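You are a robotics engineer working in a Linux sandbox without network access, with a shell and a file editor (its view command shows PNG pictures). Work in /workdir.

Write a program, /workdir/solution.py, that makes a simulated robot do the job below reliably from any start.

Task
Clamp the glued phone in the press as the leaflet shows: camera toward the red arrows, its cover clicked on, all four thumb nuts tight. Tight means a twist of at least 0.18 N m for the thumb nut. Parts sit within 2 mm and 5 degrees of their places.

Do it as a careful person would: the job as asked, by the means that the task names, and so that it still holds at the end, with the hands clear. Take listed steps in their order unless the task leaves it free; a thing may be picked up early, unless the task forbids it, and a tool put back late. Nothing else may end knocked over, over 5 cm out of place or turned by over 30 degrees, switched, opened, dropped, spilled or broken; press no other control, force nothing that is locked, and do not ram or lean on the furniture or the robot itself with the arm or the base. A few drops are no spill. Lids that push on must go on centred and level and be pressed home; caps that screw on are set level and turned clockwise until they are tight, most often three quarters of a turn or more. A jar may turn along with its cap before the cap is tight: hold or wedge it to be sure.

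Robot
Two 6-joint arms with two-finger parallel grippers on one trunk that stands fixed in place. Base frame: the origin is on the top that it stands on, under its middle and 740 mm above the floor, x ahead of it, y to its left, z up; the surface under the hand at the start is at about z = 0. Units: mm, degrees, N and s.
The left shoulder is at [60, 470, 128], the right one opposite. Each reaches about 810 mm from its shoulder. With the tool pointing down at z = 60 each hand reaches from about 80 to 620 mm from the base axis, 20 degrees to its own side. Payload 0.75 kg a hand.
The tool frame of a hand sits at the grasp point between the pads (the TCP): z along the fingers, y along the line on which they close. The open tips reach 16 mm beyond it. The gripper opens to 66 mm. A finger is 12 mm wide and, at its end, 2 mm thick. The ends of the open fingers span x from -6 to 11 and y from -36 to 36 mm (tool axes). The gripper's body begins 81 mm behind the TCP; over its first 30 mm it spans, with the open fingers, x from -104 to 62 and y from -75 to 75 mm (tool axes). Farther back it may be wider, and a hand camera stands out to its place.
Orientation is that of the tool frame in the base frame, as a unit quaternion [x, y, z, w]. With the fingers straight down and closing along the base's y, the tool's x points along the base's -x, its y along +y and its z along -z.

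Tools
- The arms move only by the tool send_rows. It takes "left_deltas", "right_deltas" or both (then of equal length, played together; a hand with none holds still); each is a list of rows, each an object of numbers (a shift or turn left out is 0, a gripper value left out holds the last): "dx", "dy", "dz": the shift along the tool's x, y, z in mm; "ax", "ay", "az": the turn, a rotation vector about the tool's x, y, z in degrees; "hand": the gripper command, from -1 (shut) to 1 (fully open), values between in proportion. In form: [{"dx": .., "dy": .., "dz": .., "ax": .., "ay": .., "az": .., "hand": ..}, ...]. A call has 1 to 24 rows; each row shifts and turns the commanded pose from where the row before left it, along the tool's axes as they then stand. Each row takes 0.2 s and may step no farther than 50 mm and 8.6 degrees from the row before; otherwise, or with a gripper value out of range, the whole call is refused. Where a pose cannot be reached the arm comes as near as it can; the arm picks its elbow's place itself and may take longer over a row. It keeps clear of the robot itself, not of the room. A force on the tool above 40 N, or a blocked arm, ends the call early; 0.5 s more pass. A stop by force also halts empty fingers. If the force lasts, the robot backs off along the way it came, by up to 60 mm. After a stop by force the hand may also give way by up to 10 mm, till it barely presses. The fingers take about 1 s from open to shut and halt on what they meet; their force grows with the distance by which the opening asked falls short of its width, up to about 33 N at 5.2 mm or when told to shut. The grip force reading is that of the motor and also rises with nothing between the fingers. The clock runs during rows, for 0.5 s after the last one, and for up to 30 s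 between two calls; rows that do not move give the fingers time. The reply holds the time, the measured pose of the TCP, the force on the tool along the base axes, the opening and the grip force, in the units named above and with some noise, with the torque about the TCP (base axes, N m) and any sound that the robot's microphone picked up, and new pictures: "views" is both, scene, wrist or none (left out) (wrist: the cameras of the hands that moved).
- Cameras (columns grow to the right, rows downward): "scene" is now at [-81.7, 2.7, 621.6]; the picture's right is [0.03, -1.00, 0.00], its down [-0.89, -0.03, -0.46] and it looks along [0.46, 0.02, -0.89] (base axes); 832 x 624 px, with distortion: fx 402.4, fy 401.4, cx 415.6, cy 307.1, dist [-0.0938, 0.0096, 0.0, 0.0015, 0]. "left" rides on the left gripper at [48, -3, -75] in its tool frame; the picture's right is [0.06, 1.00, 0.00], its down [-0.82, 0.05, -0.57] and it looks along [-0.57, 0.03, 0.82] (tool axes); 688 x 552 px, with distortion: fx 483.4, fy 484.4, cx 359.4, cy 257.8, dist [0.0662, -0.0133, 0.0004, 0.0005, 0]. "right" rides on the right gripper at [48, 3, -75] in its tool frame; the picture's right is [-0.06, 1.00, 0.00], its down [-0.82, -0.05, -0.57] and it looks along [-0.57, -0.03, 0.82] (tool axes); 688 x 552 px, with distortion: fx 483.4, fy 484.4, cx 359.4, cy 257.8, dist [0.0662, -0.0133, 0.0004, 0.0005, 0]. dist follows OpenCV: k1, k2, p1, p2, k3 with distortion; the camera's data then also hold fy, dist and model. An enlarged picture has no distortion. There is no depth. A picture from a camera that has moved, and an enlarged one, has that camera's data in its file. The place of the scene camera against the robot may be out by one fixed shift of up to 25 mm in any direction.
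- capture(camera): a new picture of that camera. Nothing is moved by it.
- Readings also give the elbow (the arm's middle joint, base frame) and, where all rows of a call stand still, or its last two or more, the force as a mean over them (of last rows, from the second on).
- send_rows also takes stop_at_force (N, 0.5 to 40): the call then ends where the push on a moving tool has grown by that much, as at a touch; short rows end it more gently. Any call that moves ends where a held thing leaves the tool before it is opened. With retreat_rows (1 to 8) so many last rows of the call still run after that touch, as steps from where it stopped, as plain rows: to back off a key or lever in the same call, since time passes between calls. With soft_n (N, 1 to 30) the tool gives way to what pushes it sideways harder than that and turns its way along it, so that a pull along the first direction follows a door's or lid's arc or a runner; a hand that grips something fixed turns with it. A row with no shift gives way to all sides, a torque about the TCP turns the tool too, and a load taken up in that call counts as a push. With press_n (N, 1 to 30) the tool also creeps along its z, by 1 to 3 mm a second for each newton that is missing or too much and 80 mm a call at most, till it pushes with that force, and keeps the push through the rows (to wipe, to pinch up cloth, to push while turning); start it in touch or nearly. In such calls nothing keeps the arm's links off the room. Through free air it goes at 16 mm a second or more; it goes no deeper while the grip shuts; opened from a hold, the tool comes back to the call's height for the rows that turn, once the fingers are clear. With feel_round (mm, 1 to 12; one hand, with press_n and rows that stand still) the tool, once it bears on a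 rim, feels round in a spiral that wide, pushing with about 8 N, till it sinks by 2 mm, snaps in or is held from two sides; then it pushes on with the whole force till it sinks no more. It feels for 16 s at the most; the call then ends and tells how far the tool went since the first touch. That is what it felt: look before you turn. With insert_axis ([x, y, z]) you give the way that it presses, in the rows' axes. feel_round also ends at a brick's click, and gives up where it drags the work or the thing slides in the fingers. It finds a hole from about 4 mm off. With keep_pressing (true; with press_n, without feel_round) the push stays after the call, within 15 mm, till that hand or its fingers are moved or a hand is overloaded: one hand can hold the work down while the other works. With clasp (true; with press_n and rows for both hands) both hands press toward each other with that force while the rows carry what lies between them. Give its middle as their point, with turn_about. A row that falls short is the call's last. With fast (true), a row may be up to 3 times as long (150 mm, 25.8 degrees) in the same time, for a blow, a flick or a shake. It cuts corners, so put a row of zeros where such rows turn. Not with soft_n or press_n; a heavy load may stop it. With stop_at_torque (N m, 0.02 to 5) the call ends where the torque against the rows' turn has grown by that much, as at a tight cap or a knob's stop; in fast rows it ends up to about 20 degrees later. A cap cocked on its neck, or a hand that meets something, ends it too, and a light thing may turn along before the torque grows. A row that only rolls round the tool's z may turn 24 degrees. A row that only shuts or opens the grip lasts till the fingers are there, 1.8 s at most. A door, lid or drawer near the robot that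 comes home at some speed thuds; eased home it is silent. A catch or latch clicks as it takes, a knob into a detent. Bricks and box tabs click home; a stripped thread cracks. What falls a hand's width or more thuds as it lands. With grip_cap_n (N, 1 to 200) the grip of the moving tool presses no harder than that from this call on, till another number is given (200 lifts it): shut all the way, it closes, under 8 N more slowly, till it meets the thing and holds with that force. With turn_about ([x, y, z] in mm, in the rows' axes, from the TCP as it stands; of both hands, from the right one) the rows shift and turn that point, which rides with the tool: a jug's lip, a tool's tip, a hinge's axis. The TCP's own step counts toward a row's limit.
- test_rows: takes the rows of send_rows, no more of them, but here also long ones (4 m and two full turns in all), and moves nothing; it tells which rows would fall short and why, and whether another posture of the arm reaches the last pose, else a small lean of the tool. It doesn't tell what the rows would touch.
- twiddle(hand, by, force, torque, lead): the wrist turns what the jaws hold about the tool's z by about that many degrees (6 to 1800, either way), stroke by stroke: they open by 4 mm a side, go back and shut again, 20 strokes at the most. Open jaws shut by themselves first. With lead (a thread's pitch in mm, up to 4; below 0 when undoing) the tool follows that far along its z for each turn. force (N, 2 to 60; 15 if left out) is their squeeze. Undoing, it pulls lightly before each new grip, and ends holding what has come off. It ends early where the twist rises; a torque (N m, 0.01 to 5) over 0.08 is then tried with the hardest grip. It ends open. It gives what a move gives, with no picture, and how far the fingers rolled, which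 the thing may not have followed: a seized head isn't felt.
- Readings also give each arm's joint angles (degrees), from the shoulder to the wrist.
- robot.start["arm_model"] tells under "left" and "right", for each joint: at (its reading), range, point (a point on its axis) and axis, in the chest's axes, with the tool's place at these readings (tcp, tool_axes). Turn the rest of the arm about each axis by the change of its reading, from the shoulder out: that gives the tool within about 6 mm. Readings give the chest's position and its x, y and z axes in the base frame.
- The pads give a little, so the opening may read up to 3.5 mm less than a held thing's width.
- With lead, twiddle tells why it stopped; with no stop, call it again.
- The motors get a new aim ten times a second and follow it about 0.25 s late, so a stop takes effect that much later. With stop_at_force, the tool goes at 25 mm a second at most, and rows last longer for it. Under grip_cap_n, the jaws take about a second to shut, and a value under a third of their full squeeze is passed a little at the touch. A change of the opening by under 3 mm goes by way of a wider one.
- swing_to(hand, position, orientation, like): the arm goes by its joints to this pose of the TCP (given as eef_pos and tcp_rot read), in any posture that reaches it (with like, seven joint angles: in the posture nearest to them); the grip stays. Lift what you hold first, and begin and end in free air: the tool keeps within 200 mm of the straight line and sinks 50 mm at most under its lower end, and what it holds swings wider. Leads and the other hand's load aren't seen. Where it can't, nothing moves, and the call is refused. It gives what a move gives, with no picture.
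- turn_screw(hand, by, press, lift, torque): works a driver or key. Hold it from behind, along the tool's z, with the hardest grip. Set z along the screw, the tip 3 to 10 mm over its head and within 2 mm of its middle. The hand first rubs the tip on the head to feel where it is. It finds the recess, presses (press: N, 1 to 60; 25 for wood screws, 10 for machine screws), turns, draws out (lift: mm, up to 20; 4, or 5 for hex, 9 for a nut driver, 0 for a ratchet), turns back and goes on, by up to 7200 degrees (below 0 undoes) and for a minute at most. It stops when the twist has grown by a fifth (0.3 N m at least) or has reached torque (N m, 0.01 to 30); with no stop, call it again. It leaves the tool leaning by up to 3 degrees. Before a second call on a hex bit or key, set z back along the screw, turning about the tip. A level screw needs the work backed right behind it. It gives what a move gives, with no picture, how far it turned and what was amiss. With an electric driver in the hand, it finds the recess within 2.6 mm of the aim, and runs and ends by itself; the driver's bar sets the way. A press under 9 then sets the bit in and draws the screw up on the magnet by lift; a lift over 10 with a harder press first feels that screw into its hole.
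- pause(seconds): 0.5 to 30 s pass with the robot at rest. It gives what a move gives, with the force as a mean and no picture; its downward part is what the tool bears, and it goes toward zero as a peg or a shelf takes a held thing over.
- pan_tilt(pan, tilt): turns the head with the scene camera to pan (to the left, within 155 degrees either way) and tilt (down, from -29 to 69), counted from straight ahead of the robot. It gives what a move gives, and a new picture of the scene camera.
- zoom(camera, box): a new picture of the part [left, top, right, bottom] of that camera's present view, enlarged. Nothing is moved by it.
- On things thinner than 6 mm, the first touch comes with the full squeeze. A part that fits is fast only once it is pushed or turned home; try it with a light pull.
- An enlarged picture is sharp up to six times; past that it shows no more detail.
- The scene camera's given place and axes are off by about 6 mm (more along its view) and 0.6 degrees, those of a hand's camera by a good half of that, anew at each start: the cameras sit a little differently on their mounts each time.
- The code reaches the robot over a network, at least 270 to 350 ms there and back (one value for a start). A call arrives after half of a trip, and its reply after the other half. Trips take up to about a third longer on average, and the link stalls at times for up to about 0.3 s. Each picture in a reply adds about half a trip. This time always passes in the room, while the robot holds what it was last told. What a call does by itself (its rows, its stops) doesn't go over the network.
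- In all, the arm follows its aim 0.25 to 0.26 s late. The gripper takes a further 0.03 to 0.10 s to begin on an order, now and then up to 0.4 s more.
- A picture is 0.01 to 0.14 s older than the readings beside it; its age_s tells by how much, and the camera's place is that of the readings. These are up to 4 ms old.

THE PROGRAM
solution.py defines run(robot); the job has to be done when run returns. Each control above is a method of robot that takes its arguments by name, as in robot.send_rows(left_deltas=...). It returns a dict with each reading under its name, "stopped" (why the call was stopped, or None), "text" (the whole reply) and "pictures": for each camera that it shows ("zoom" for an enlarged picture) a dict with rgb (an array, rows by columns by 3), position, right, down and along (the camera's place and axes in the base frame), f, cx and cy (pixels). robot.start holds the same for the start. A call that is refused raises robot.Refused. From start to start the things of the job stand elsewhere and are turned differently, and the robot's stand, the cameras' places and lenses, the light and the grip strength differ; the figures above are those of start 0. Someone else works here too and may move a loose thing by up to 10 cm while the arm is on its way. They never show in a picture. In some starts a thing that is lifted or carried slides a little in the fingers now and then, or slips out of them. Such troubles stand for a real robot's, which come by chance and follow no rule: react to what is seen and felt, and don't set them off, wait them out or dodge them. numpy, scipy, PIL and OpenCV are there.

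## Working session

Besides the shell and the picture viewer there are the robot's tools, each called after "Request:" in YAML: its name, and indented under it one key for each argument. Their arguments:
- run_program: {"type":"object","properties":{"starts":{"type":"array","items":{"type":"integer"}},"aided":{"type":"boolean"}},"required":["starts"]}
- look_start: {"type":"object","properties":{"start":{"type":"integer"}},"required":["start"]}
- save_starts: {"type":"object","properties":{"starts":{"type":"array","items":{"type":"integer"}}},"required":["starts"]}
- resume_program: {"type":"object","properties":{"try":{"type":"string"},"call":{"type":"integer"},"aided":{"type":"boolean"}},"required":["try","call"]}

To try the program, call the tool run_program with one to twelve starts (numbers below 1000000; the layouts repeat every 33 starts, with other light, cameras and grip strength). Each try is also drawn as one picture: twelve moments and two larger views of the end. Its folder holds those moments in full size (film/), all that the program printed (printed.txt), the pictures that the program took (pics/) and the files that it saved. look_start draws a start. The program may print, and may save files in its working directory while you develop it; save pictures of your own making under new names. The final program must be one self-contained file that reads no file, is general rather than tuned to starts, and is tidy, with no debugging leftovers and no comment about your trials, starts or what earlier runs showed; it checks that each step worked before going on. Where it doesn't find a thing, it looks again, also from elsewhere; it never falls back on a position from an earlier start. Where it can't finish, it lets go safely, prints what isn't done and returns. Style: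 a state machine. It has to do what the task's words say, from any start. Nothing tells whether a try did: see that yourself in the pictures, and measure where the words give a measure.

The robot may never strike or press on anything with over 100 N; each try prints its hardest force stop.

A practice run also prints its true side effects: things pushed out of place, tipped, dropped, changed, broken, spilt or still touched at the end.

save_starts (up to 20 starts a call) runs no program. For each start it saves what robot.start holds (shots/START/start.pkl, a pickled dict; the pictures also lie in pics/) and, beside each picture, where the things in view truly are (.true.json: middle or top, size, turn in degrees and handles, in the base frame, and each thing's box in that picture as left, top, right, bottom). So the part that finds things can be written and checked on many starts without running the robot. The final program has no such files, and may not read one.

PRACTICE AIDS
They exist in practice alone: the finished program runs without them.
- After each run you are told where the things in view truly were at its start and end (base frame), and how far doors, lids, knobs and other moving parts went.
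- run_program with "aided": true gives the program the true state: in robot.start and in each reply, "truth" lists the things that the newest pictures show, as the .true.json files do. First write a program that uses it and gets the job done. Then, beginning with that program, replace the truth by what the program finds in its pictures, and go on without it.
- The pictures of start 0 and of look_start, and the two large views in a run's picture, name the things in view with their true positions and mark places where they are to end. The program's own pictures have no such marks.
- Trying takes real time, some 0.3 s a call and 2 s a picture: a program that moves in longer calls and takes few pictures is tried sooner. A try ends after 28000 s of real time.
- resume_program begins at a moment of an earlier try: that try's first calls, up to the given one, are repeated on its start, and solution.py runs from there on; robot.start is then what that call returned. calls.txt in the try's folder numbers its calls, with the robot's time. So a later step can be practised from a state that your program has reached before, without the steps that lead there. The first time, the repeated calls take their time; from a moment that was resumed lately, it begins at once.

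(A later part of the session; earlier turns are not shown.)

```bash
cd /workdir && cat dev/src/70_job.py
```

```text
# ---------------------------------------------------------------------------
# The job
# ---------------------------------------------------------------------------

HOVER = 15.0
PATIENCE = 8
AIMING_OFFSETS = [(0, 0), (0, 0), (0, 1.3), (0, -1.3), (1.3, 0), (-1.3, 0)]
FIRM_GRIP, LIGHT_GRIP = 200, 14
ROLL = 160.0
# Twists as the wrist reads them, its own friction included: a nut that has come down, and one that is tight.
SNUG, TIGHT = 0.15, 0.42


def parking(arm):
    return shift(330, arm.sign * 310, 290) @ DOWN


class Job:
    """A state machine: each state is a method that does one step and returns the next state."""

    def __init__(self, robot):
        self.rig = Rig(robot)
        self.bench = None
        self.steps = leaflet_steps()
        self.move = self.held = None
        self.clicked = False
        self.tight = set()
        self.setbacks = 0

    def run(self, state):
        while state is not None:
            try:
                state = state()
            except Setback as setback:
                print(f"Setback in {state.__name__}: {setback}.")
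                self.setbacks += 1
                state = self.recover if self.setbacks < PATIENCE else self.give_up

    # -- Moving about ---------------------------------------------------------

    def travel(self, arm, goal, **options):
        """Up, across and down to the goal, round the robot's post if need be."""
        if arm.adrift:
            arm.go(raised(arm.tool), pace=20)
            arm.take_bearings()
        ends = raised(arm.tool), raised(goal)
        line = np.linspace(ends[0][:2, 3], ends[1][:2, 3], 12)
        goals = [ends[0]] if ends[0][2, 3] > arm.tool[2, 3] + 5 else []
        nearness = np.linalg.norm(line, axis=1)
        if nearness.min() < 170 and 0 < nearness.argmin() < 11:
            goals.append(shift(220, line[nearness.argmin(), 1], TRAVEL_HEIGHT + 20) @ DOWN)
        goals += [ends[1]] if ends[1][2, 3] > goal[2, 3] + 5 else []
        arm.go(*goals, goal, **options)

    def park(self):
        for arm in self.rig.arms:
            if arm.adrift or np.linalg.norm(difference(parking(arm), arm.tool)[:3]) > 30:
                self.travel(arm, parking(arm))

    def let_go(self):
        arm = self.move.arm
        self.held = None
        arm.set_opening(max(open_width(self.move.kind), arm.opening))
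        arm.go(arm.tool @ shift(z=-20), pace=10, learn=False)

    # -- Working with a held part ---------------------------------------------

    def grips(self):
        """Whether the fingers stand as far apart as the part is wide."""
        return -6 < self.move.arm.opening - self.move.kind.width < 1.5

    def look_in_hand(self, view):
        """Measure how the part lies in the fingers; tells whether it was made out."""
        arm, kind = self.move.arm, self.move.kind
        pose, view.pose = view.pose, arm.mount
        fingers = [(fingers_shape(arm.opening), np.eye(4))]
        turns = [0.2] * 3 if kind is NUT else [1, 2, 1.5]
        held, share = best_fit(view, kind.shape, self.held, [3, 0.7, 2, *turns], fingers)
        view.pose = pose
        if share < (0.5 if kind.round else 0.7) or not self.grips():
            return False
        self.held = held
        return True

    def sight_press(self, view, blockers):
        """The press's pose as a hand's camera sees it."""
        bench = self.bench
        press, share = fit(view, PRESS, bench.press, [0.7, 0.7, 0.5, 0.05, 0.05, 0.1], blockers + bench.contents(), slack=2)
        if share < 0.5:
            raise Setback("the hand's camera does not make out the press")
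        return press

    def sight_seat(self):
        """The held part's pose when seated, from a picture that shows both it and the press."""
        arm, kind = self.move.arm, self.move.kind
        view = arm.look()
        if not self.look_in_hand(view):
            raise Setback(f"the {kind.name} is not in the fingers as it should be")
        press = self.sight_press(view, [arm.fingers, (kind.shape, arm.tool @ self.held)])
        target = press @ inverse(self.bench.press) @ self.move.target
        return shift(*target[:3, 3]) @ turn(z=heading(arm.tool @ self.held)) if kind.round else target

    def holding_at(self, target, height):
        """The tool's pose that holds the part so high over the target, and the part's underside in the tool's frame."""
        return shift(z=height) @ target @ inverse(self.held), carry(self.held, [0, 0, -self.move.kind.top])

    def aim(self):
        """Bring the held part to just above its seat; returns its pose when seated."""
        arm, kind, entry = self.move.arm, self.move.kind, self.move.seat.entry
        for _ in range(4):
            target = self.sight_seat()
            miss = difference(shift(z=entry + HOVER) @ target, arm.tool @ self.held)
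            if np.hypot(*miss[:2]) < 2.5 and np.abs(miss[3:]).max() < 1.5:
                return target
            arm.go(self.holding_at(target, entry + HOVER)[0], pace=10)
        raise Setback(f"the {kind.name} does not come to rest over its place")

    def lower(self, target, height):
        """Lower the held part to this height over its seat, with a wiggle where it catches; tells if it got there."""
        arm = self.move.arm
        goal, bottom = self.holding_at(target, height - 1)
        for wiggle in (0, 0, 1.2, 2.2):
            arm.edge(goal, bottom, wiggle=wiggle, learn=False)
            if arm.miss(goal, bottom)[2] > -2:
                return True
        return False

    def sits(self):
        """Whether the hand's camera shows the held part down in its seat."""
        arm, kind, seat = self.move.arm, self.move.kind, self.move.seat
        target = self.sight_seat()
        errors = carry(arm.tool @ self.held, kind.corners) - carry(target, kind.corners)
        proud = errors[:, 2].mean() if kind.round else errors[:, 2].max()
        return np.hypot(*errors.mean(0)[:2]) < seat.play and proud < seat.rest + seat.proud

    # -- States ---------------------------------------------------------------

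    def calibrate(self):
        """Find the press, and make both arms and the scene camera agree on where it is."""
        rig = self.rig
        self.park()
        rig.aim_head(0, 62)
        rough = fit(rig.scene, PRESS, find_press(rig.scene), [10, 10, 10, 1, 1, 5], search=8, slack=6)[0]
        view = rig.look(carry(rough, box(-90, 90, -75, 75, 0, STUD_HEIGHT)))
        seen, share = fit(view, PRESS, rough, [10, 10, 10, 1, 1, 2], slack=3)
        if share < 0.6:
            raise Setback("the press is not to be seen")
        calibration = Calibration(rig, shift(*seen[:2, 3], PLATE_TOP) @ turn(z=heading(seen)))
        for arm in rig.arms:
            calibration.calibrate(arm)
            self.park()
        rig.scene.pose = calibration.press @ inverse(seen) @ rig.scene.pose
        self.bench = Bench(rig, calibration.press)
        return self.survey

    def open_seats(self):
        """The empty seats of the first step that is not complete, from left to right."""
        for step in self.steps:
            seats = [seat for seat in step if seat not in self.bench.seated]
            if seats:
                return sorted(seats, key=lambda seat: -carry(self.bench.press, seat.pose[:3, 3])[1].round(-1))
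        return []

    def survey(self):
        """Look over the bench, and choose the next part and the way to move it."""
        bench = self.bench
        self.park()
        self.move = None
        bench.look_at_press()
        if not self.clicked and self.steps[2][0] in bench.seated:
            return self.click
        seats = self.open_seats()
        if not seats:
            return self.finish
        bench.survey(self.rig.look())
        kind = seats[0].kind
        found = bench.candidates(kind)
        found[:len(seats)] = sorted(found[:len(seats)], key=lambda pose: -pose[1, 3])
        for rough in found + [bench.press @ seats[0].pose] * (not kind.round):
            pose = bench.examine(kind, rough)
            self.move = None if pose is None else plan(bench, pose, seats[0])
            if self.move is not None:
                return self.fetch
        raise Setback(f"no {kind.name} that can be taken is to be seen")

    def fetch(self):
        """Look at the part from close by, take it and lift it."""
        move = self.move
        arm, kind = move.arm, move.kind
        self.travel(arm, move.source @ move.grasp @ shift(z=-LOOK_BACK), opening=open_width(kind))
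        view = arm.look()
        free = 5 if tilt(move.source) else 0.5
        blockers = [arm.fingers] + self.bench.blockers(move.source)
        pose, share = best_fit(view, kind.shape, move.source, [4, 4, 2, free, free, 3], blockers, 8)
        if share < (0.55 if kind.round else 0.75):
            raise Setback(f"the {kind.name} is no longer where it was seen")
        pick = pose @ move.grasp
        over = pick @ shift(z=-(kind.height - kind.grip + 5))
        arm.go(over, pace=20)
        arm.settle(over, TIP, 1.2, 3, 4, 4)
        if tilt(pick) > 20:
            arm.go(pick, pace=6)
        for _ in range(3):
            miss = arm.miss(pick, TIP)
            if miss[2] < -0.9 or np.hypot(*miss[:2]) > 1.2:
                arm.edge(pick, TIP)
        arm.set_opening(0, grip_cap_n=FIRM_GRIP)
        if not self.grips():
            raise Setback(f"the fingers did not close on the {kind.name}")
        self.held = inverse(arm.tool) @ pose
        self.held[1, 3] = 0
        arm.go(shift(z=15) @ arm.tool, pace=10)
        floor = pose[2, 3] - kind.top
        if kind.riser and floor - self.bench.ground[cells_of(pose[:3, 3])] > kind.riser / 2:
            self.bench.risers.append(carry(pose, kind.corners * [1, 1, 0] - [0, 0, kind.top]))
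        return self.set_down if move.seat is None else self.insert

    def set_down(self):
        """Put the part on a free spot, from where it is taken anew."""
        move = self.move
        arm = move.arm
        self.travel(arm, self.holding_at(move.target, HOVER + 5)[0])
        self.look_in_hand(arm.look())
        arm.go(self.holding_at(move.target, 4)[0], pace=10)
        arm.go(self.holding_at(move.target, -1)[0], pace=4, learn=False)
        self.let_go()
        return self.survey

    def insert(self):
        """Lower the part into its seat; where it catches, lift it and try a little to one side."""
        move = self.move
        arm, kind, seat = move.arm, move.kind, move.seat
        self.travel(arm, self.holding_at(move.target, seat.entry + HOVER)[0])
        for offset in AIMING_OFFSETS:
            target = shift(*np.multiply(offset, kind is not ORANGE_PAD)) @ self.aim()
            arm.settle(*self.holding_at(target, seat.entry + 6), 0.7, 5 if kind.round else 0.35, 3, 5)
            if kind is COVER:
                return self.lay_cover
            heights = [seat.rest - 1] if kind is NUT else sorted({max(seat.entry - 6, 0), 0}, reverse=True)
            down = all(self.lower(target, height) for height in heights)
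            if kind is NUT:
                arm.roll_to(-ROLL)
                if self.sits():
                    return self.screw_on
            elif down and (kind.round or self.sits()):
                self.let_go()
                return self.check
            arm.go(shift(z=10) @ arm.tool, self.holding_at(target, seat.entry + HOVER)[0], pace=10, learn=False)
        raise Setback(f"the {kind.name} does not go into its place")

    def lay_cover(self):
        """Bring the fingertips just over the phone's rim, and let the cover down into it."""
        self.rig.sounds.clear()
        self.move.arm.settle(*self.holding_at(self.sight_seat(), 4.5), 0.4, 0.25, 2, 12)
        self.let_go()
        return self.check

    def check(self):
        """See that the part that was let go sits in its seat: with the scene camera, or else from close by."""
        bench, move = self.bench, self.move
        self.park()
        view = bench.look_at_press()
        if not bench.inspect(move.seat, view, bench.press):
            arm = move.arm
            self.travel(arm, move.target @ move.grasp @ shift(z=-LOOK_BACK - move.seat.entry))
            view = arm.look()
            if not bench.inspect(move.seat, view, self.sight_press(view, [arm.fingers]), [arm.fingers]):
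                raise Setback(f"the {move.kind.name} does not sit in its place")
        self.setbacks = 0
        return self.survey

    def click(self):
        """Press on the cover with shut fingers, in its middle and then toward its ends, till it snaps home."""
        arm = min(self.rig.arms, key=lambda arm: np.linalg.norm(arm.shoulder - self.bench.press[:3, 3]))
        for along, depth in ((0, 8), (40, 14), (-40, 14), (0, 25)):
            touch = self.bench.press @ shift(along, 0, 14) @ DOWN @ shift(*-TIP)
            self.travel(arm, shift(z=10) @ touch, opening=2)
            arm.edge(shift(z=-depth) @ touch, TIP, learn=False)
            arm.go(shift(z=20) @ touch, pace=10, learn=False)
            if any("snap" in sound or "click" in sound for sound in self.rig.sounds):
                self.clicked = True
                return self.survey
        del self.bench.seated[self.steps[2][0]]
        raise Setback("the cover does not click")

    def screw_on(self):
        """Start the thread with a first turn."""
        self.move.arm.roll_to(ROLL - 30, 0, grip_cap_n=LIGHT_GRIP)
        self.held = None
        return self.tighten

    def tighten(self):
        """Run the nut down stroke by stroke with a light grip, and draw it up with a firm one."""
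        arm, seat = self.move.arm, self.move.seat
        middle = carry(self.bench.press @ seat.pose, [0, 0, 5 - NUT.top])
        for _ in range(14):
            arm.roll_to(-ROLL, open_width(NUT))
            goal, tips = shift(*middle) @ turn(z=heading(arm.tool @ DOWN)) @ DOWN @ shift(z=-TIP[2]), TIP * [0, 0, 1]
            miss = arm.miss(goal, tips)
            if np.hypot(*miss[:2]) > 1.3 or miss[2] < -2:
                arm.edge(goal, tips, learn=False)
            twist = arm.roll_to(ROLL - 30, 0, grip_cap_n=LIGHT_GRIP)
            if not self.grips():
                raise Setback("the fingers lost the nut")
            if twist > SNUG:
                arm.set_opening(0, grip_cap_n=FIRM_GRIP)
            while SNUG < twist < TIGHT and arm.rolled < ROLL:
                twist = arm.roll_to(arm.rolled + 2.5)
            if twist >= TIGHT:
                self.tight.add(seat)
                self.let_go()
                return self.check
        raise Setback("the nut does not come tight")

    def recover(self):
        """Get the hands free: put back what is still held, or back away with open fingers."""
        move = self.move
        if move is not None and self.held is not None and self.grips():
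            if move.seat is not None:
                move.target, move.seat = move.source, None
            return self.set_down
        if move is not None:
            self.let_go()
        return self.calibrate if self.bench is None else self.survey

    def give_up(self):
        """Let go safely, take the hands away and say what is left to do."""
        for step in (lambda: self.recover() == self.set_down and self.set_down(), self.park):
            try:
                step()
            except Setback as setback:
                print(f"Setback while giving up: {setback}.")
        return self.finish

    def finish(self):
        """Say how the job stands."""
        seated = {} if self.bench is None else self.bench.seated
        left = [f"{seat.kind.name} not in place" for step in self.steps for seat in step if seat not in seated]
        left += ["cover not clicked on"] * (not self.clicked)
        left += ["nut not tight" for seat in self.steps[-1] if seat not in self.tight]
        print("Not done: " + ", ".join(left) + "." if left else "Done: the phone is clamped and all four nuts are tight.")


def run(robot):
    job = Job(robot)
    job.run(job.calibrate)
```

```bash
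cd /workdir && cat dev/src/20_vision.py dev/src/30_models.py
```

```text
# ---------------------------------------------------------------------------
# Vision: fitting the outlines of known shapes to the edges in a picture
# ---------------------------------------------------------------------------

BRIGHT = np.array([1, 1, 1]) / 3
DARK = -BRIGHT
RED = np.array([1, -0.5, -0.5])


class View:
    """A picture with its lens and with the camera's pose."""

    def __init__(self, picture, pose):
        self.rgb = np.asarray(picture["rgb"], np.float32)
        self.height, self.width = self.rgb.shape[:2]
        self.pose, self.blurs = pose, {}
        self.focal = np.array([picture["f"], picture.get("fy", picture["f"])], float)
        self.centre = np.array([picture["cx"], picture["cy"]], float)
        self.lens = np.array(picture.get("dist", [0] * 5), float)

    @staticmethod
    def given_pose(picture):
        return framed([picture["right"], picture["down"], picture["along"]], picture["position"])

    def local(self, points):
        return (np.asarray(points, float) - self.pose[:3, 3]) @ self.pose[:3, :3]

    def pixels(self, points):
        local = self.local(points)
        depth = np.maximum(local[..., 2], 1)
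        x, y = local[..., 0] / depth, local[..., 1] / depth
        k1, k2, p1, p2, k3 = self.lens
        r2 = np.minimum(x * x + y * y, 2.5)
        gain = 1 + r2 * (k1 + r2 * (k2 + r2 * k3))
        bent = np.stack([x * gain + 2 * p1 * x * y + p2 * (r2 + 2 * x * x),
                         y * gain + p1 * (r2 + 2 * y * y) + 2 * p2 * x * y], -1)
        return bent * self.focal + self.centre

    def pixels_per_mm(self, point):
        return self.focal[0] / max(self.local(point)[2], 1)

    def inside(self, pixels, border=0):
        return ((pixels >= border) & (pixels <= np.array([self.width, self.height]) - 1 - border)).all(-1)

    def sample(self, pixels, image=None):
        pixels = np.asarray(pixels, np.float32)
        return cv2.remap(self.rgb if image is None else image, pixels[..., 0], pixels[..., 1],
                         cv2.INTER_LINEAR, borderMode=cv2.BORDER_REPLICATE)

    def blurred(self, sigma):
        if sigma not in self.blurs:
            self.blurs[sigma] = cv2.GaussianBlur(self.rgb, (0, 0), sigma)
        return self.blurs[sigma]

    def box_round(self, points):
        """The box in the picture, 4 to 3 and at most a sixfold enlargement, that holds these points."""
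        pixels = self.pixels(points)
        low, high = pixels.min(0), pixels.max(0)
        full = np.array([self.width, self.height], float)
        half = full * np.clip(((high - low) / full).max(), 1 / 6, 0.9) / 2
        middle = np.clip((low + high) / 2, half, full - half)
        return [int(round(v)) for v in (*(middle - half), *(middle + half))]


class Body:
    """A convex solid, or a flat patch that is seen from the side `facing`.

    Its outline is looked for if `edged`; `tint` weighs the colours so that the inside
    is the brighter side (None: any contrast); the outline lower than `above` is left out,
    and the true one may be off by `roughness`.
    """

    def __init__(self, points, tint=None, facing=None, edged=True, above=-np.inf, roughness=0.2):
        self.points = np.asarray(points, float)
        self.tint, self.facing, self.edged, self.above, self.roughness = tint, facing, edged, above, roughness
        self.planes = None if facing is not None else np.unique(ConvexHull(self.points).equations.round(5), axis=0)
        self.middle = (self.points.min(0) + self.points.max(0)) / 2
        self.radius = np.linalg.norm(self.points - self.middle, axis=1).max()

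    def hides(self, eye, rays, lengths, margin):
        """Which of these rays from the eye pass through the body, grown by the margin, before their ends."""
        result = np.zeros(len(rays), bool)
        if self.planes is None:
            return result
        toward = self.middle - eye
        near = toward @ toward - (rays @ toward) ** 2 < (self.radius + 2 * margin) ** 2
        if near.any():
            slope = rays[near] @ self.planes[:, :3].T + 1e-9
            crossing = (margin - self.planes[:, :3] @ eye - self.planes[:, 3]) / slope
            enters = np.where(slope < 0, crossing, 0).max(1)
            leaves = np.where(slope > 0, crossing, np.inf).min(1)
            result[near] = (enters < leaves) & (enters < lengths[near] - 4 * margin - 0.5)
        return result

    def outline(self, view, pose, spacing):
        """Points along the silhouette, and a step onward from each, in the body's own frame."""
        local = view.local(carry(pose, self.points))
        flat = local[:, :2] / np.maximum(local[:, 2:], 1) * view.focal
        first = cv2.convexHull(flat.astype(np.float32), returnPoints=False)[:, 0]
        second = np.roll(first, -1)
        lengths = np.linalg.norm(flat[second] - flat[first], axis=1)
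        ends = np.cumsum(lengths)
        count = int(np.clip(ends[-1] / spacing, 10, 160))
        along = (np.arange(count) + 0.5) * ends[-1] / count
        side = np.searchsorted(ends, along)
        left = ends[side] - along
        edges = (self.points[second] - self.points[first])[side]
        points = self.points[second][side] - edges * (left / lengths[side])[:, None]
        corner = (lengths[side] > 12) & (np.minimum(left, lengths[side] - left) < 2)
        keep = ~corner & (points[:, 2] >= self.above)
        return points[keep], edges[keep] * 0.01


class Outline:
    """The visible silhouette points of a shape (a list of bodies) at some pose."""

    def __init__(self, view, shape, pose, blockers=(), spacing=5):
        eye = carry(inverse(pose), view.pose[:3, 3])
        margin = 2.5 / view.pixels_per_mm(pose[:3, 3])
        parts = [(np.zeros((0, 3)), np.zeros((0, 3)), np.zeros((0, 4)))]
        for body in shape:
            if not body.edged or (body.facing is not None and (eye - body.points[0]) @ body.facing <= 0):
                continue
            points, steps = body.outline(view, pose, spacing)
            places, others = carry(pose, points), [other for other in shape if other is not body]
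            seen = view.inside(view.pixels(places), 4) & ~hidden(view, places, [(others, pose)], margin)
            tint = np.zeros(3) if body.tint is None else body.tint
            parts.append((points[seen], steps[seen], np.tile([*tint, body.roughness], (seen.sum(), 1))))
        points, steps, traits = (np.vstack(column) for column in zip(*parts))
        seen = ~hidden(view, carry(pose, points), blockers, margin + 0.7)
        self.points, self.tints, self.roughness = points[seen], traits[seen, :3], traits[seen, 3]
        self.pixels = view.pixels(carry(pose, self.points))
        along = view.pixels(carry(pose, self.points + steps[seen])) - self.pixels
        along /= np.linalg.norm(along, axis=1, keepdims=True) + 1e-12
        self.along, self.normals = along, np.c_[along[:, 1], -along[:, 0]]

    def contrast(self, step):
        """Edge strength from the colour step (inside less outside) at each point."""
        tinted = np.einsum("n...c,nc->n...", step, self.tints)
        plain = np.sqrt((step * step).mean(-1))
        return np.where(self.tints.any(1).reshape((-1,) + (1,) * (plain.ndim - 1)), tinted, plain)

    def best_shift(self, view, radius):
        """The shift in the picture, within the radius, that lays the outline on the most contrast."""
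        stride = max(1.5, radius / 14)
        grid = np.arange(-radius, radius + 0.01, stride)
        shifts = np.stack(np.meshgrid(grid, grid), -1).reshape(-1, 2)
        image = view.blurred(round(0.8 * stride, 1))
        places, across = self.pixels[:, None] + shifts, self.normals[:, None] * stride
        step = view.sample(places - across, image) - view.sample(places + across, image)
        score = np.clip(self.contrast(step), -25, 25).sum(0)
        return shifts[np.argmax(score * (1 - 0.15 * (shifts ** 2).sum(1) / radius ** 2))]

    def nearest_edges(self, view, reach):
        """How far out along its normal each point's edge lies, and how strong that is."""
        offsets = np.arange(-reach - 2, reach + 2.01, 0.5)
        places = self.pixels[:, None] + self.normals[:, None] * offsets[:, None]
        profile = sum(view.sample(places + self.along[:, None] * side) for side in (-1.3, 0, 1.3)) / 3
        strength = self.contrast(profile[:, :-4] - profile[:, 4:])
        profile = 255 * (profile / 255) ** 1.5
        slope = cv2.GaussianBlur(self.contrast(profile[:, :-4] - profile[:, 4:]), (5, 1), 1.0)
        offsets = offsets[3:-3]
        peaks = (slope[:, 1:-1] >= slope[:, :-2]) & (slope[:, 1:-1] > slope[:, 2:])
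        strength = np.where(peaks, strength[:, 1:-1], 0)
        best = np.argmax(np.sqrt(np.maximum(strength, 0)) * np.exp(-0.4 * (offsets / reach) ** 2), 1)
        rows = np.arange(len(best))
        before, peak, after = slope[rows, best], slope[rows, best + 1], slope[rows, best + 2]
        fraction = np.clip((before - after) / np.minimum(before - 2 * peak + after, -1e-6), -1, 1)
        return offsets[best] + 0.25 * fraction, strength[rows, best]


def hidden(view, points, blockers, margin):
    """Which points are hidden by the blockers, a list of (shape, pose)."""
    result = np.zeros(len(points), bool)
    for shape, pose in blockers:
        back = inverse(pose)
        eye = carry(back, view.pose[:3, 3])
        rays = carry(back, points) - eye
        lengths = np.linalg.norm(rays, axis=1)
        rays /= lengths[:, None]
        for body in shape:
            result |= body.hides(eye, rays, lengths, margin)
    return result


def fit(view, shape, guess, spread, blockers=(), search=0.0, slack=1.5):
    """The shape's pose that fits the picture, and the share of its outline that lies on edges.

    `spread` says how far the guess may be out (three shifts, three turns, base axes), `search`
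    how many mm to look around for the shape, `slack` how many mm its outline may then still be off.
    """
    spread = np.asarray(spread, float) + 1e-3
    scale = view.pixels_per_mm(guess[:3, 3])
    pose = guess

    def rates(points):
        places = carry(pose, points)
        base = view.pixels(places)
        by_shift = np.stack([view.pixels(places + 0.1 * axis) - base for axis in np.eye(3)], -1) / 0.1
        by_turn = np.cross((places - pose[:3, 3])[:, None], by_shift) * np.pi / 180
        return np.concatenate([by_shift, by_turn], -1)

    if search:
        outline = Outline(view, shape, pose, blockers, 8)
        if len(outline.points) < 8:
            return guess, 0.0
        rate = rates(outline.points).mean(0) * spread
        move = rate.T @ np.linalg.solve(rate @ rate.T, outline.best_shift(view, search * scale))
        pose = nudged(pose, move * spread)
    reach = max(slack * scale, 3.0)
    for reach in [*np.geomspace(reach, 3, 2 + int(np.log(reach / 3) / 0.5)), 3]:
        outline = Outline(view, shape, pose, blockers)
        if len(outline.points) < 8:
            return guess, 0.0
        play = np.maximum(1.2, outline.roughness * scale)
        offsets, strength = outline.nearest_edges(view, max(reach, 1.5 * play.max()))
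        edges = outline.pixels + outline.normals * offsets[:, None]
        trust = np.clip((strength - 5) / 10, 0, 1) / ((play / 3) ** 2 * max(1, len(edges) / 40))
        rate = np.einsum("nk,nkj->nj", outline.normals, rates(outline.points))
        for softness in (0.6, 0.3, 0.2, 0.2):
            misses = ((edges - view.pixels(carry(pose, outline.points))) * outline.normals).sum(1)
            weights = trust / (1 + (misses / np.maximum(softness * reach, 0.6 * play)) ** 2)
            matrix = rate.T @ (rate * weights[:, None]) + np.diag(spread ** -2)
            pull = rate.T @ (weights * misses) + difference(guess, pose) / spread ** 2
            pose = nudged(pose, np.linalg.solve(matrix, pull))
    return pose, float(np.mean((np.abs(misses) < play) & (strength > 8)))


def best_fit(view, shape, guess, spread, blockers=(), search=5.0):
    """The best of several fits, each of which starts more freely than the one before."""
    best = guess, 0.0
    for wide, slack, turns in ((0, 1, 0), (search, 1, 0), (0, 1.5, 1), (search, 2.5, 1)):
        pose = fit(view, shape, guess, np.multiply(spread, [1, 1, 1] + [turns] * 3), blockers, wide, slack)[0]
        pose, share = fit(view, shape, pose, spread, blockers, slack=0.6)
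        if share > best[1] + 0.04:
            best = pose, share
        if best[1] > 0.9:
            break
    return best
# ---------------------------------------------------------------------------
# The things of the job, and the hand
# ---------------------------------------------------------------------------

UP = np.array([0.0, 0.0, 1.0])
MAT_TOP = 6.0
PLATE_TOP = 16.0
STUDS = [(-35.0, 48.0), (35.0, 48.0), (35.0, -48.0), (-35.0, -48.0)]
STUD_HEIGHT = 51.0
GUIDE_HEIGHT = 11.0


def press_shape():
    """The press, from the middle of its plate's top; its red arrows point along x."""
    def block(x0, x1, y0, y1):
        top = GUIDE_HEIGHT
        return np.vstack([box(x0, x1, y0, y1, 0, top - 2), box(x0 + 2, x1 - 2, y0 + 2, y1 - 2, top, top)])

    shape = [Body(box(-79, 79, -65.1, 65.1, -10, 0), BRIGHT, above=-0.01)]
    for side in (1, -1):
        shape.append(Body([[77, 50 * side, 0], [60, 59 * side, 0], [60, 41 * side, 0]], RED, UP))
        shape.append(Body(block(62.5, 68.5, -16, 16) * [side, 1, 1], RED if side > 0 else DARK))
        shape += [Body(block(45, 55, 30, 36) * [end, side, 1], DARK) for end in (1, -1)]
    for x, y in STUDS:
        shape.append(Body(np.vstack([circle(3, 0, x, y, 16), circle(3, STUD_HEIGHT - 1.5, x, y, 16),
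                                     circle(1.9, STUD_HEIGHT, x, y, 16)])))
    return shape


PRESS = press_shape()

# The mat, from the middle of its top, and the pegs that stand on it.
MAT = [Body(oblong(292, 599.2, 12, 0), np.array([0.5, -1.5, 1.0]), UP)]
PEGS = [circle(2.5, height, x, -108 - 52 * place) for x, height in ((-109, 9), (-57, 5)) for place in range(4)]
LEAFLET_LEAN = 27.0


class Kind:
    """A kind of part. Its frame lies in its middle, with x along its length or z along its hole.

    `colour` gives its hue, how far that may be out, and its least and greatest saturation.
    `marks` are outlines on its top; `token` is a spot whose brightness tells its two ends apart.
    It may lie on a `riser` of that height. The fingertips hold it `grip` above its underside.
    """

    def __init__(self, name, size, colour, corner=None, marks=(), token=None, roughness=0.2, riser=0, grip=1.5):
        self.name, self.colour, self.token, self.riser, self.grip = name, colour, token, riser, grip
        self.round = corner is None
        self.length, self.width, self.height = size
        self.top, self.drop = self.height / 2, max(0, 1 - grip)
        face = circle(self.width / 2, self.top) if self.round else oblong(self.length, self.width, corner, self.top)
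        self.corners = np.vstack([face, face * [1, 1, -1]])
        self.shape = [Body(self.corners, roughness=roughness), Body(face, facing=UP, roughness=roughness)]
        self.shape += [Body(points + [0, 0, self.top], tint, UP) for points, tint in marks]


PALE = (0, 180, 0, 0.27)
GREEN_PAD = Kind("green pad", (124, 59, 6), (139, 9, 0.55, 1), 7.2, riser=8)
PHONE = Kind("phone", (124, 59, 8), (0, 180, 0, 0.45), 7.8, token=((43, -8.5, 3), 1), riser=8,
             marks=[(oblong(116.9, 51.9, 4.5, -1.1), DARK), (box(34, 52, -21, 4, -1, -1), BRIGHT)])
COVER = Kind("cover", (120, 55, 1), PALE, 6.2, [(circle(4.6, 0, 53, 16), DARK)], token=((53, 16, 0.5), -1), riser=8,
             grip=-1.2)
ORANGE_PAD = Kind("orange pad", (98, 54, 10), (21, 8, 0.65, 1), 5.1)
BAR = Kind("bar", (119.8, 22, 9.8), (214, 14, 0.38, 1), 0.5, [(circle(3.7, 0, x), None) for x in (48, -48)],
           grip=4)
SLEEVE = Kind("sleeve", (14, 14, 24.8), PALE, marks=[(circle(3.5, 0), None)], grip=12)
RING = Kind("ring", (18.9, 18.9, 7.9), (1, 12, 0.4, 1), marks=[(circle(3.5, 0), None)])
NUT = Kind("nut", (25, 25, 13.6), (45, 17, 0.3, 0.92), marks=[(circle(3.4, 0), None)], roughness=0.7, grip=3)


class Seat:
    """Where a part belongs, in the press's frame.

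    The part is still free of the press `entry` above its seat, and goes in by itself as far as `rest`.
    It counts as in if it is within `play` sideways and no corner is more than `proud` too high.
    """

    def __init__(self, kind, x, y, floor, clear, yaw=0, rest=0, play=2.0, proud=1.8):
        self.kind, self.pose = kind, shift(x, y, floor + kind.top) @ turn(z=yaw)
        self.entry, self.rest, self.play, self.proud = clear - floor, rest, play, proud


def leaflet_steps():
    """The seats in the leaflet's order, step by step."""
    return [[Seat(GREEN_PAD, 0, 0, 0, GUIDE_HEIGHT)],
            [Seat(PHONE, 0, 0, 6, GUIDE_HEIGHT)],
            [Seat(COVER, 0, 0, 13, 14)],
            [Seat(ORANGE_PAD, 0, 0, 14, 14, play=1.2)],
            [Seat(SLEEVE, x, y, 0, STUD_HEIGHT) for x, y in STUDS],
            [Seat(BAR, x, 0, 25, STUD_HEIGHT, yaw=90, play=3, proud=5) for x in (35, -35)],
            [Seat(RING, x, y, 35, STUD_HEIGHT) for x, y in STUDS],
            [Seat(NUT, x, y, 43, STUD_HEIGHT, rest=6, proud=1.4) for x, y in STUDS]]


# Sections through a finger in the tool's frame: z, x from and to, y from and to (counted from its pad).
FINGER = [(16, -1.75, 8.24, -0.14, 1.45), (-10, -10.9, 13.5, 1.0, 12.8), (-60, -30, 26, 2.0, 34)]
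TIP = np.array([3.0, 0.0, 16.0])


def fingers_shape(opening):
    shape = []
    for side in (1, -1):
        rings = [box(x0, x1, y0 + opening / 2, y1 + opening / 2, z, z) * [1, side, 1] for z, x0, x1, y0, y1 in FINGER]
        shape += [Body(np.vstack(pair), DARK) for pair in zip(rings, rings[1:])]
    return shape


def finger_points(opening):
    """Points on the skin of both fingers."""
    sections = np.array(FINGER)[::-1]
    points = []
    for z in (16, 12, 7, 0, -10, -22, -35, -48):
        x0, x1, y0, y1 = (np.interp(z, sections[:, 0], column) for column in sections[:, 1:].T)
        points += [(x, side * (y + opening / 2), z) for x in np.linspace(x0, x1, 4) for y in (y0, y1) for side in (1, -1)]
    return np.array(points)


def hand_points():
    """Points on the skin of the gripper's rail, of its two camera housings and of the wrist."""
    blocks = [(-36, 32, -75, 75, -115, -81), (-104, -36, -24, 24, -125, -81), (32, 62, -15, 15, -100, -68),
              (-36, 36, -36, 36, -235, -115)]
    return np.array([(x, y, z) for x0, x1, y0, y1, z0, z1 in blocks for x in np.linspace(x0, x1, 5)
                     for y in np.linspace(y0, y1, 5) for z in np.linspace(z0, z1, 3)])


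HAND = hand_points()
```

```bash
cd /workdir && cat dev/src/40_arm.py dev/src/50_calib.py
```

```text
# ---------------------------------------------------------------------------
# The arms
# ---------------------------------------------------------------------------

JOINTS = [0, 1, 3, 4, 5, 6]
FULL_OPENING = 66.0
LOWEST_ANGLES = np.array([-165, -60, 30, -80, 20, -168])
HIGHEST_ANGLES = np.array([165, 66, 170, 80, 121, 168])
ELBOW_LIMIT = 485.0
BEARING = np.array([False, True, True, False, False, False])
LEARNING = np.array([0.4, 0.4, 0.15, 0.15, 0.15, 0.15])


class Setback(Exception):
    """A step did not go as planned."""


class Chain:
    """The kinematics of one arm."""

    def __init__(self, model, chest):
        self.home = np.array(model["at"], float)[JOINTS]
        self.points = np.array(model["point"], float)[JOINTS] + chest
        axes = np.array(model["axis"], float)[JOINTS]
        self.axes = axes / np.linalg.norm(axes, axis=1, keepdims=True)
        self.tool = framed(model["tool_axes"], np.array(model["tcp"]) + chest)

    def links(self, angles):
        """The tool's pose, and a point and the direction of each joint's axis."""
        pose, points, axes = np.eye(4), [], []
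        for point, axis, angle in zip(self.points, self.axes, angles - self.home):
            points.append(carry(pose, point))
            axes.append(pose[:3, :3] @ axis)
            joint = turn(*(axis * angle))
            joint[:3, 3] = point - joint[:3, :3] @ point
            pose = pose @ joint
        return pose @ self.tool, np.array(points), np.array(axes)

    def forward(self, angles):
        return self.links(angles)[0]

    def rates(self, angles, point=(0, 0, 0)):
        """The tool's pose, and how a point of the tool shifts and turns with each joint."""
        pose, points, axes = self.links(angles)
        return pose, np.vstack([np.cross(axes, carry(pose, point) - points).T * np.pi / 180, axes.T])

    def solve(self, goal, angles):
        for _ in range(30):
            pose, rates = self.rates(angles)
            step = np.linalg.solve(rates, difference(goal, pose))
            size = np.abs(step).max()
            angles = angles + step * min(1, 20 / max(size, 1e-9))
            if size < 0.01:
                return angles
        return None


class Arm:
    """One arm with its hand and camera.

    The joints' readings are out by fixed `offsets`, and each joint stops short of its command
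    by a lag that depends on the way it came. Poses given to an arm are true ones.
    """

    def __init__(self, rig, side):
        start = rig.robot.start
        self.rig, self.side = rig, side
        self.sign = 1 if side == "left" else -1
        self.chain = Chain(start["arm_model"][side], np.array(start["chest position"], float).round())
        self.shoulder = self.chain.points[1]
        self.offsets, self.footing = np.zeros(6), np.eye(4)
        self.lag_up = np.array([-0.16, 0.1, -0.1, -0.12, -0.28, -0.2])
        self.lag_down = np.array([0.19, 1.9, 0.8, 0.15, 0.25, 0.15])
        self.read(start)
        self.lose_track()
        self.mount = inverse(self.reading) @ View.given_pose(start["pictures"][side])
        self.given_mount = self.mount

    def read(self, reply):
        reading = shift(*reply[self.side + "_eef_pos"])
        reading[:3, :3] = Rotation.from_quat(reply[self.side + "_tcp_rot"]).as_matrix()
        self.fuse(np.array(reply[self.side + "_joint angles"], float)[JOINTS], reading, 28)
        self.opening = reply[self.side + "_gripper_width"]

    def lose_track(self):
        """After a stop the command is not known; it is then near where the arm stands."""
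        self.command, self.aims, self.adrift = self.reading, self.angles, True

    def fuse(self, angles, reading, trust):
        """Sharpen rough joint readings with the reading of the tool's pose."""
        pose, rates = self.chain.rates(angles)
        weights = np.array([10, 10, 10, 20, 20, 20.0])
        matrix = np.vstack([rates * weights[:, None], np.eye(6) * trust])
        misses = np.r_[difference(reading, pose) * weights, np.zeros(6)]
        self.angles, self.reading = angles + np.linalg.lstsq(matrix, misses, rcond=None)[0], reading

    def tool_at(self, angles):
        return self.footing @ self.chain.forward(angles + self.offsets)

    @property
    def tool(self):
        return self.tool_at(self.angles)

    @property
    def fingers(self):
        return fingers_shape(self.opening), self.tool

    def angles_for(self, goal, near=None):
        """The readings at which the tool is truly at the goal; None if there are none."""
        if near is None:
            wrist = carry(goal, [0, 0, -200]) - self.shoulder
            if np.linalg.norm(wrist) > 603:
                return None
            bearing = np.degrees(np.arctan2(wrist[1], wrist[0]))
            half = np.degrees(np.arccos(np.linalg.norm(wrist) / 606))
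            rise = np.degrees(np.arctan2(wrist[2], np.hypot(*wrist[:2])))
            near = np.array([-self.sign * bearing, 79 - rise - half, 11 + 2 * half, 0, 90 + rise - half, 0])
            near[5] = -self.sign * heading(inverse(self.chain.forward(near)) @ goal)
        angles = self.chain.solve(inverse(self.footing) @ goal, near + self.offsets)
        return None if angles is None else wrapped(angles - self.offsets)

    def workable(self, angles):
        """Whether this posture keeps clear of the joints' ends, of a stretched arm and of the side wall."""
        if angles is None or not ((angles > LOWEST_ANGLES) & (angles < HIGHEST_ANGLES)).all():
            return False
        return self.sign * self.chain.links(angles)[1][2, 1] < ELBOW_LIMIT

    def way(self, goals, pace):
        """Joint readings along straight lines through the goals."""
        steps = [self.angles]
        for goal in goals:
            first, last = steps[-1], self.angles_for(goal)
            if last is None:
                raise Setback("a pose is out of reach")
            origin = self.tool_at(first)[:3, 3]
            line = goal[:3, 3] - origin
            spin = np.linalg.norm(difference(goal, self.tool_at(first))[3:])
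            count = int(max(np.linalg.norm(line) / pace, spin / 6.2, np.abs(last - first).max() / 8)) + 1
            for share in np.interp(np.arange(1, count + 2) / (count + 1), [0, 0.1, 0.75, 1], [0, 0.07, 0.88, 1]):
                between = first + (last - first) * share
                pose = self.tool_at(between)
                pose[:3, 3] = origin + line * share
                angles = self.angles_for(pose, between)
                steps.append(between if angles is None or np.abs(angles - between).max() > 45 else angles)
        return steps[1:]

    def rows_to(self, command):
        step = inverse(self.command) @ command
        spin = rotation_vector(step)
        count = int(max(np.linalg.norm(step[:3, 3]) / 48, np.linalg.norm(spin) / 8.4)) + 1
        self.command = command
        return [dict(zip(("dx", "dy", "dz", "ax", "ay", "az"),
                         map(float, (*(step[:3, 3] @ turn(*(spin * i / count))[:3, :3] / count), *(spin / count)))))
                for i in range(count)]

    def send(self, rows, **options):
        for first in range(0, len(rows), 24):
            reply = self.rig.call("send_rows", **{self.side + "_deltas": rows[first:first + 24]}, **options)
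            trouble = reply["stopped"] or ("out of reach" in reply["text"] and "a row was out of reach")
            if trouble:
                self.lose_track()
                raise Setback(f"the {self.side} arm stopped: {trouble}")
        return reply

    def lag_scale(self, angles):
        """The shoulder's friction grows with the arm's reach."""
        reach = np.linalg.norm((self.chain.forward(angles)[:3, 3] - self.shoulder)[:2])
        return np.array([1, (reach + 110) / 420, 1, 1, 1, 1])

    def drive(self, steps, opening=None, learn=True, **options):
        """Take the joints through these readings, with commands that make up for their lags.

        A joint that is to stand still is commanded to the middle of its dead band,
        but those that bear the arm's weight keep their commands.
        """
        rows, expected = [], self.angles
        for angles in steps:
            sense = np.sign(angles - expected) * (np.abs(angles - expected) > 0.02)
            expected, scale = np.where(sense, angles, expected), self.lag_scale(angles)
            up, down = self.lag_up, self.lag_down * scale
            aims = expected - (up + down + sense * (up - down)) / 2
            self.aims = np.where(BEARING & (sense == 0), self.aims, aims)
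            rows += self.rows_to(self.chain.forward(self.aims))
        if opening is not None:
            rows[0]["hand"] = self.hand_value(opening)
        reply = self.send(rows + [{"dx": 0.0}], **options)
        if learn and not self.adrift:
            miss = LEARNING * np.clip(self.angles - expected, -0.8, 0.8)
            self.lag_up = self.lag_up + miss * (sense > 0)
            self.lag_down = np.maximum(self.lag_down + miss * (sense < 0) / scale, self.lag_up + 0.1)
        return reply

    def go(self, *goals, pace=40, **options):
        self.drive(self.way(goals, pace), **options)

    def miss(self, goal, point):
        """How far a point of the tool, and the tool's heading, are from the goal's."""
        return np.r_[carry(goal, point) - carry(self.tool, point), difference(goal, self.tool)[5]]

    def edge(self, goal, point, down=True, wiggle=0.0, **options):
        """Edge a point of the tool to the goal's: sideways with the wrist alone, then down if told to.

        With a wiggle, the point also goes round in a circle of that radius.
        """
        miss = self.miss(goal, point)
        rates = self.chain.rates(self.angles + self.offsets, point)[1]

        def sideways(x, y, spin=0.0):
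            return np.r_[0, 0, 0, np.linalg.solve(rates[[0, 1, 5], 3:], [x, y, spin])]

        first = self.angles + sideways(*miss[[0, 1, 3]])
        last = first
        if down and miss[2] < 0:
            last = self.angles_for(shift(z=miss[2]) @ self.tool_at(first), first)
            last[0] = first[0]
        count = int(-miss[2] / 4) + 2 if last is not first else 1
        steps = [first + (last - first) * (1 - (1 - share) ** 1.5) for share in np.arange(1, count + 1) / count]
        if wiggle:
            steps += [last + sideways(x, y) for x, y, _ in np.tile(circle(wiggle, 0, count=6), (2, 1))] + [last]
        return self.drive(steps, **options)

    def settle(self, goal, point, within, spin, band, tries):
        """Bring a point of the tool straight over or under the goal's, within a band of heights.

        Where the wrist sticks, it is asked for more each time.
        """
        more = before = np.zeros(2)
        for _ in range(tries):
            miss = self.miss(goal, point)
            aside = np.hypot(*miss[:2])
            if aside < within and abs(miss[3]) < spin and abs(miss[2]) < band:
                return
            stuck = miss[:2] @ before > 0.6 * before @ before
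            more, before = (more + 0.4 * miss[:2]) * stuck, miss[:2]
            if aside > 3 or miss[2] > band:
                self.go(shift(z=band / 2) @ goal, pace=10)
            else:
                self.edge(shift(*more, band / 2) @ goal, point, down=miss[2] < -band)

    @property
    def rolled(self):
        """How far clockwise the hand is told to stand."""
        return -self.sign * self.aims[5]

    def roll_to(self, angle, opening=None, **options):
        """Set the fingers, if told to, and turn the hand about its axis; returns the twist against it at the end."""
        by = float(angle - self.rolled)
        count = int(abs(by) / 23.9) + 1
        self.aims, self.command = np.r_[self.aims[:5], -self.sign * angle], self.command @ turn(z=by)
        rows = [] if opening is None else [{"hand": self.hand_value(opening)}]
        return self.send(rows + [{"az": by / count}] * count + [{"az": 0.0}], **options)[self.side + "_moment"][2]

    def take_bearings(self):
        """Give an absolute command for where the arm stands, from which the rows count anew."""
        self.aims = self.angles - (self.lag_up + self.lag_down * self.lag_scale(self.angles)) / 2
        self.command, self.adrift = self.chain.forward(self.aims), False
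        reply = self.rig.call("swing_to", hand=self.side, position=self.command[:3, 3].tolist(),
                              orientation=Rotation.from_matrix(self.command[:3, :3]).as_quat().tolist(),
                              like=np.insert(self.aims, 2, 0).tolist())
        if reply["stopped"]:
            self.lose_track()

    @staticmethod
    def hand_value(opening):
        return float(np.clip(2 * opening / FULL_OPENING - 1, -1, 1))

    def set_opening(self, opening, **options):
        self.send([{"hand": self.hand_value(opening)}], **options)

    def look(self, points=None):
        """A picture of the hand's camera; enlarged on these points, if there are any."""
        if points is None:
            picture = self.rig.robot.capture(camera=self.side)["pictures"][self.side]
        else:
            frame = View(self.rig.robot.start["pictures"][self.side], self.tool @ self.mount).box_round(points)
            picture = self.rig.robot.zoom(camera=self.side, box=frame)["pictures"]["zoom"]
        self.fuse(self.angles, View.given_pose(picture) @ inverse(self.given_mount), 8)
        return View(picture, self.tool @ self.mount)


class Rig:
    """The robot: two arms and the scene camera."""

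    def __init__(self, robot):
        self.robot = robot
        self.arms = [Arm(self, side) for side in ("left", "right")]
        self.scene = None
        self.sounds = []

    def call(self, name, **arguments):
        try:
            reply = getattr(self.robot, name)(**arguments)
        except self.robot.Refused as refusal:
            raise Setback(f"{name} was refused: {refusal}") from refusal
        for arm in self.arms:
            arm.read(reply)
        self.sounds.append(str(reply.get("heard", "")))
        return reply

    def aim_head(self, pan, tilt_down):
        picture = self.call("pan_tilt", pan=pan, tilt=tilt_down)["pictures"]["scene"]
        self.scene = View(picture, View.given_pose(picture))

    def look(self, points=None):
        """A picture of the scene camera; enlarged on these points, if there are any."""
        if points is None:
            return View(self.robot.capture(camera="scene")["pictures"]["scene"], self.scene.pose)
        frame = self.scene.box_round(points)
        return View(self.robot.zoom(camera="scene", box=frame)["pictures"]["zoom"], self.scene.pose)
# ---------------------------------------------------------------------------
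# Calibration: the press is the gauge for both arms and for the scene camera
# ---------------------------------------------------------------------------

# Views of the press: the hand's turn, its lean outward and sideways, and its height.
GAUGE_VIEWS = [(0, 5, 0, 160), (-35, 5, 22, 130), (-75, 15, -15, 170), (-115, 28, 5, 130), (-30, -12, -12, 130),
               (20, 20, -22, 140), (65, 12, 20, 130), (110, 28, -5, 160), (45, -5, 0, 200)]


class Calibration:
    """Finds the joints' offsets, the cameras' mounts and the press's pose from pictures of the press."""

    ARM_SPREAD = np.r_[[2.5] * 6, [2.5] * 3, [0.3] * 3, 3, 3, 1.5]
    PRESS_SPREAD = np.array([15, 15, 1.5])
    SIGHT_SPREAD = np.array([0.3, 0.3, 0.3, 0.1, 0.1, 0.1])

    def __init__(self, rig, press):
        self.rig, self.first_press, self.press = rig, press, press
        self.sightings = []
        self.values = np.zeros(3 + 2 * len(self.ARM_SPREAD))

    def adopt(self, values):
        self.press = nudged(self.first_press, np.r_[values[:2], 0, 0, 0, values[2]])
        for arm, own in zip(self.rig.arms, values[3:].reshape(2, -1)):
            arm.offsets, arm.mount, arm.footing = own[:6], nudged(arm.given_mount, own[6:12]), shift(*own[12:])

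    def equations(self, arm, angles, camera):
        """How far a sighting is from the model, 120 mm ahead of the camera, and how the values change that."""
        seen, eye = self.press @ camera @ shift(z=120), arm.tool_at(angles) @ arm.mount
        ahead = eye @ shift(z=120)
        tool, by_joints = arm.chain.rates(angles + arm.offsets, carry(arm.mount, [0, 0, 120]))
        by_press = np.zeros((6, 3))
        by_press[:2, :2], by_press[:, 2] = np.eye(2), turning(UP, seen[:3, 3] - self.press[:3, 3])
        by_mount = [np.r_[axis, 0, 0, 0] for axis in tool[:3, :3].T]
        by_mount += [turning(axis, ahead[:3, 3] - eye[:3, 3]) for axis in tool[:3, :3].T]
        by_arm = np.c_[by_joints, np.array(by_mount).T, np.eye(6)[:, :3]]
        rates = np.hstack([-by_press] + [by_arm * (other is arm) for other in self.rig.arms])
        return difference(seen, ahead) / self.SIGHT_SPREAD, rates / self.SIGHT_SPREAD[:, None]

    def solve(self):
        spread = np.r_[self.PRESS_SPREAD, self.ARM_SPREAD, self.ARM_SPREAD]
        for softness in (100, 30, 10, 3, 3):
            misses, rates = map(np.concatenate, zip(*(self.equations(*entry) for entry in self.sightings)))
            weighted = rates.T / (1 + (misses / softness) ** 2)
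            self.values += np.linalg.solve(weighted @ rates + np.diag(spread ** -2),
                                           weighted @ misses - self.values / spread ** 2)
            self.adopt(self.values)

    def gauge_pose(self, arm, yaw, outward, sideways, height):
        toward = self.press[:3, 3] - arm.shoulder
        bearing = np.degrees(np.arctan2(toward[1], toward[0]))
        attitude = turn(z=bearing) @ turn(x=sideways, y=-outward) @ turn(z=yaw) @ DOWN
        eye, sight = carry(attitude, arm.mount[:3, 3]), carry(attitude, [-0.42, 0, 0.91])
        distance = (PLATE_TOP - height - eye[2]) / sight[2]
        return shift(*(self.press[:3, 3] - sight * distance - eye)) @ attitude

    def sight(self, arm):
        """Add a picture of the press from where the arm stands."""
        view = arm.look()
        known = sum(entry[0] is arm for entry in self.sightings)
        doubt = (45, 20, 15, 10)[min(known, 3)]
        seen, share = fit(view, PRESS, self.press, [doubt] * 3 + [6] * 3, [arm.fingers], doubt, 8)
        seen, share = fit(view, PRESS, seen, [10] * 3 + [4] * 3, [arm.fingers], slack=3)
        if share > 0.6:
            self.sightings.append((arm, arm.angles, inverse(seen) @ view.pose))
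            self.solve()

    def calibrate(self, arm):
        for yaw, outward, sideways, height in GAUGE_VIEWS:
            poses = (self.gauge_pose(arm, yaw, outward + more, sideways, height) for more in (0, 6, 12, 18))
            pose = next((pose for pose in poses if arm.workable(arm.angles_for(pose))), None)
            if pose is not None:
                arm.go(pose, opening=FULL_OPENING)
                self.sight(arm)
        if sum(entry[0] is arm for entry in self.sightings) < 5:
            raise Setback(f"the {arm.side} camera did not make out the press often enough")
```

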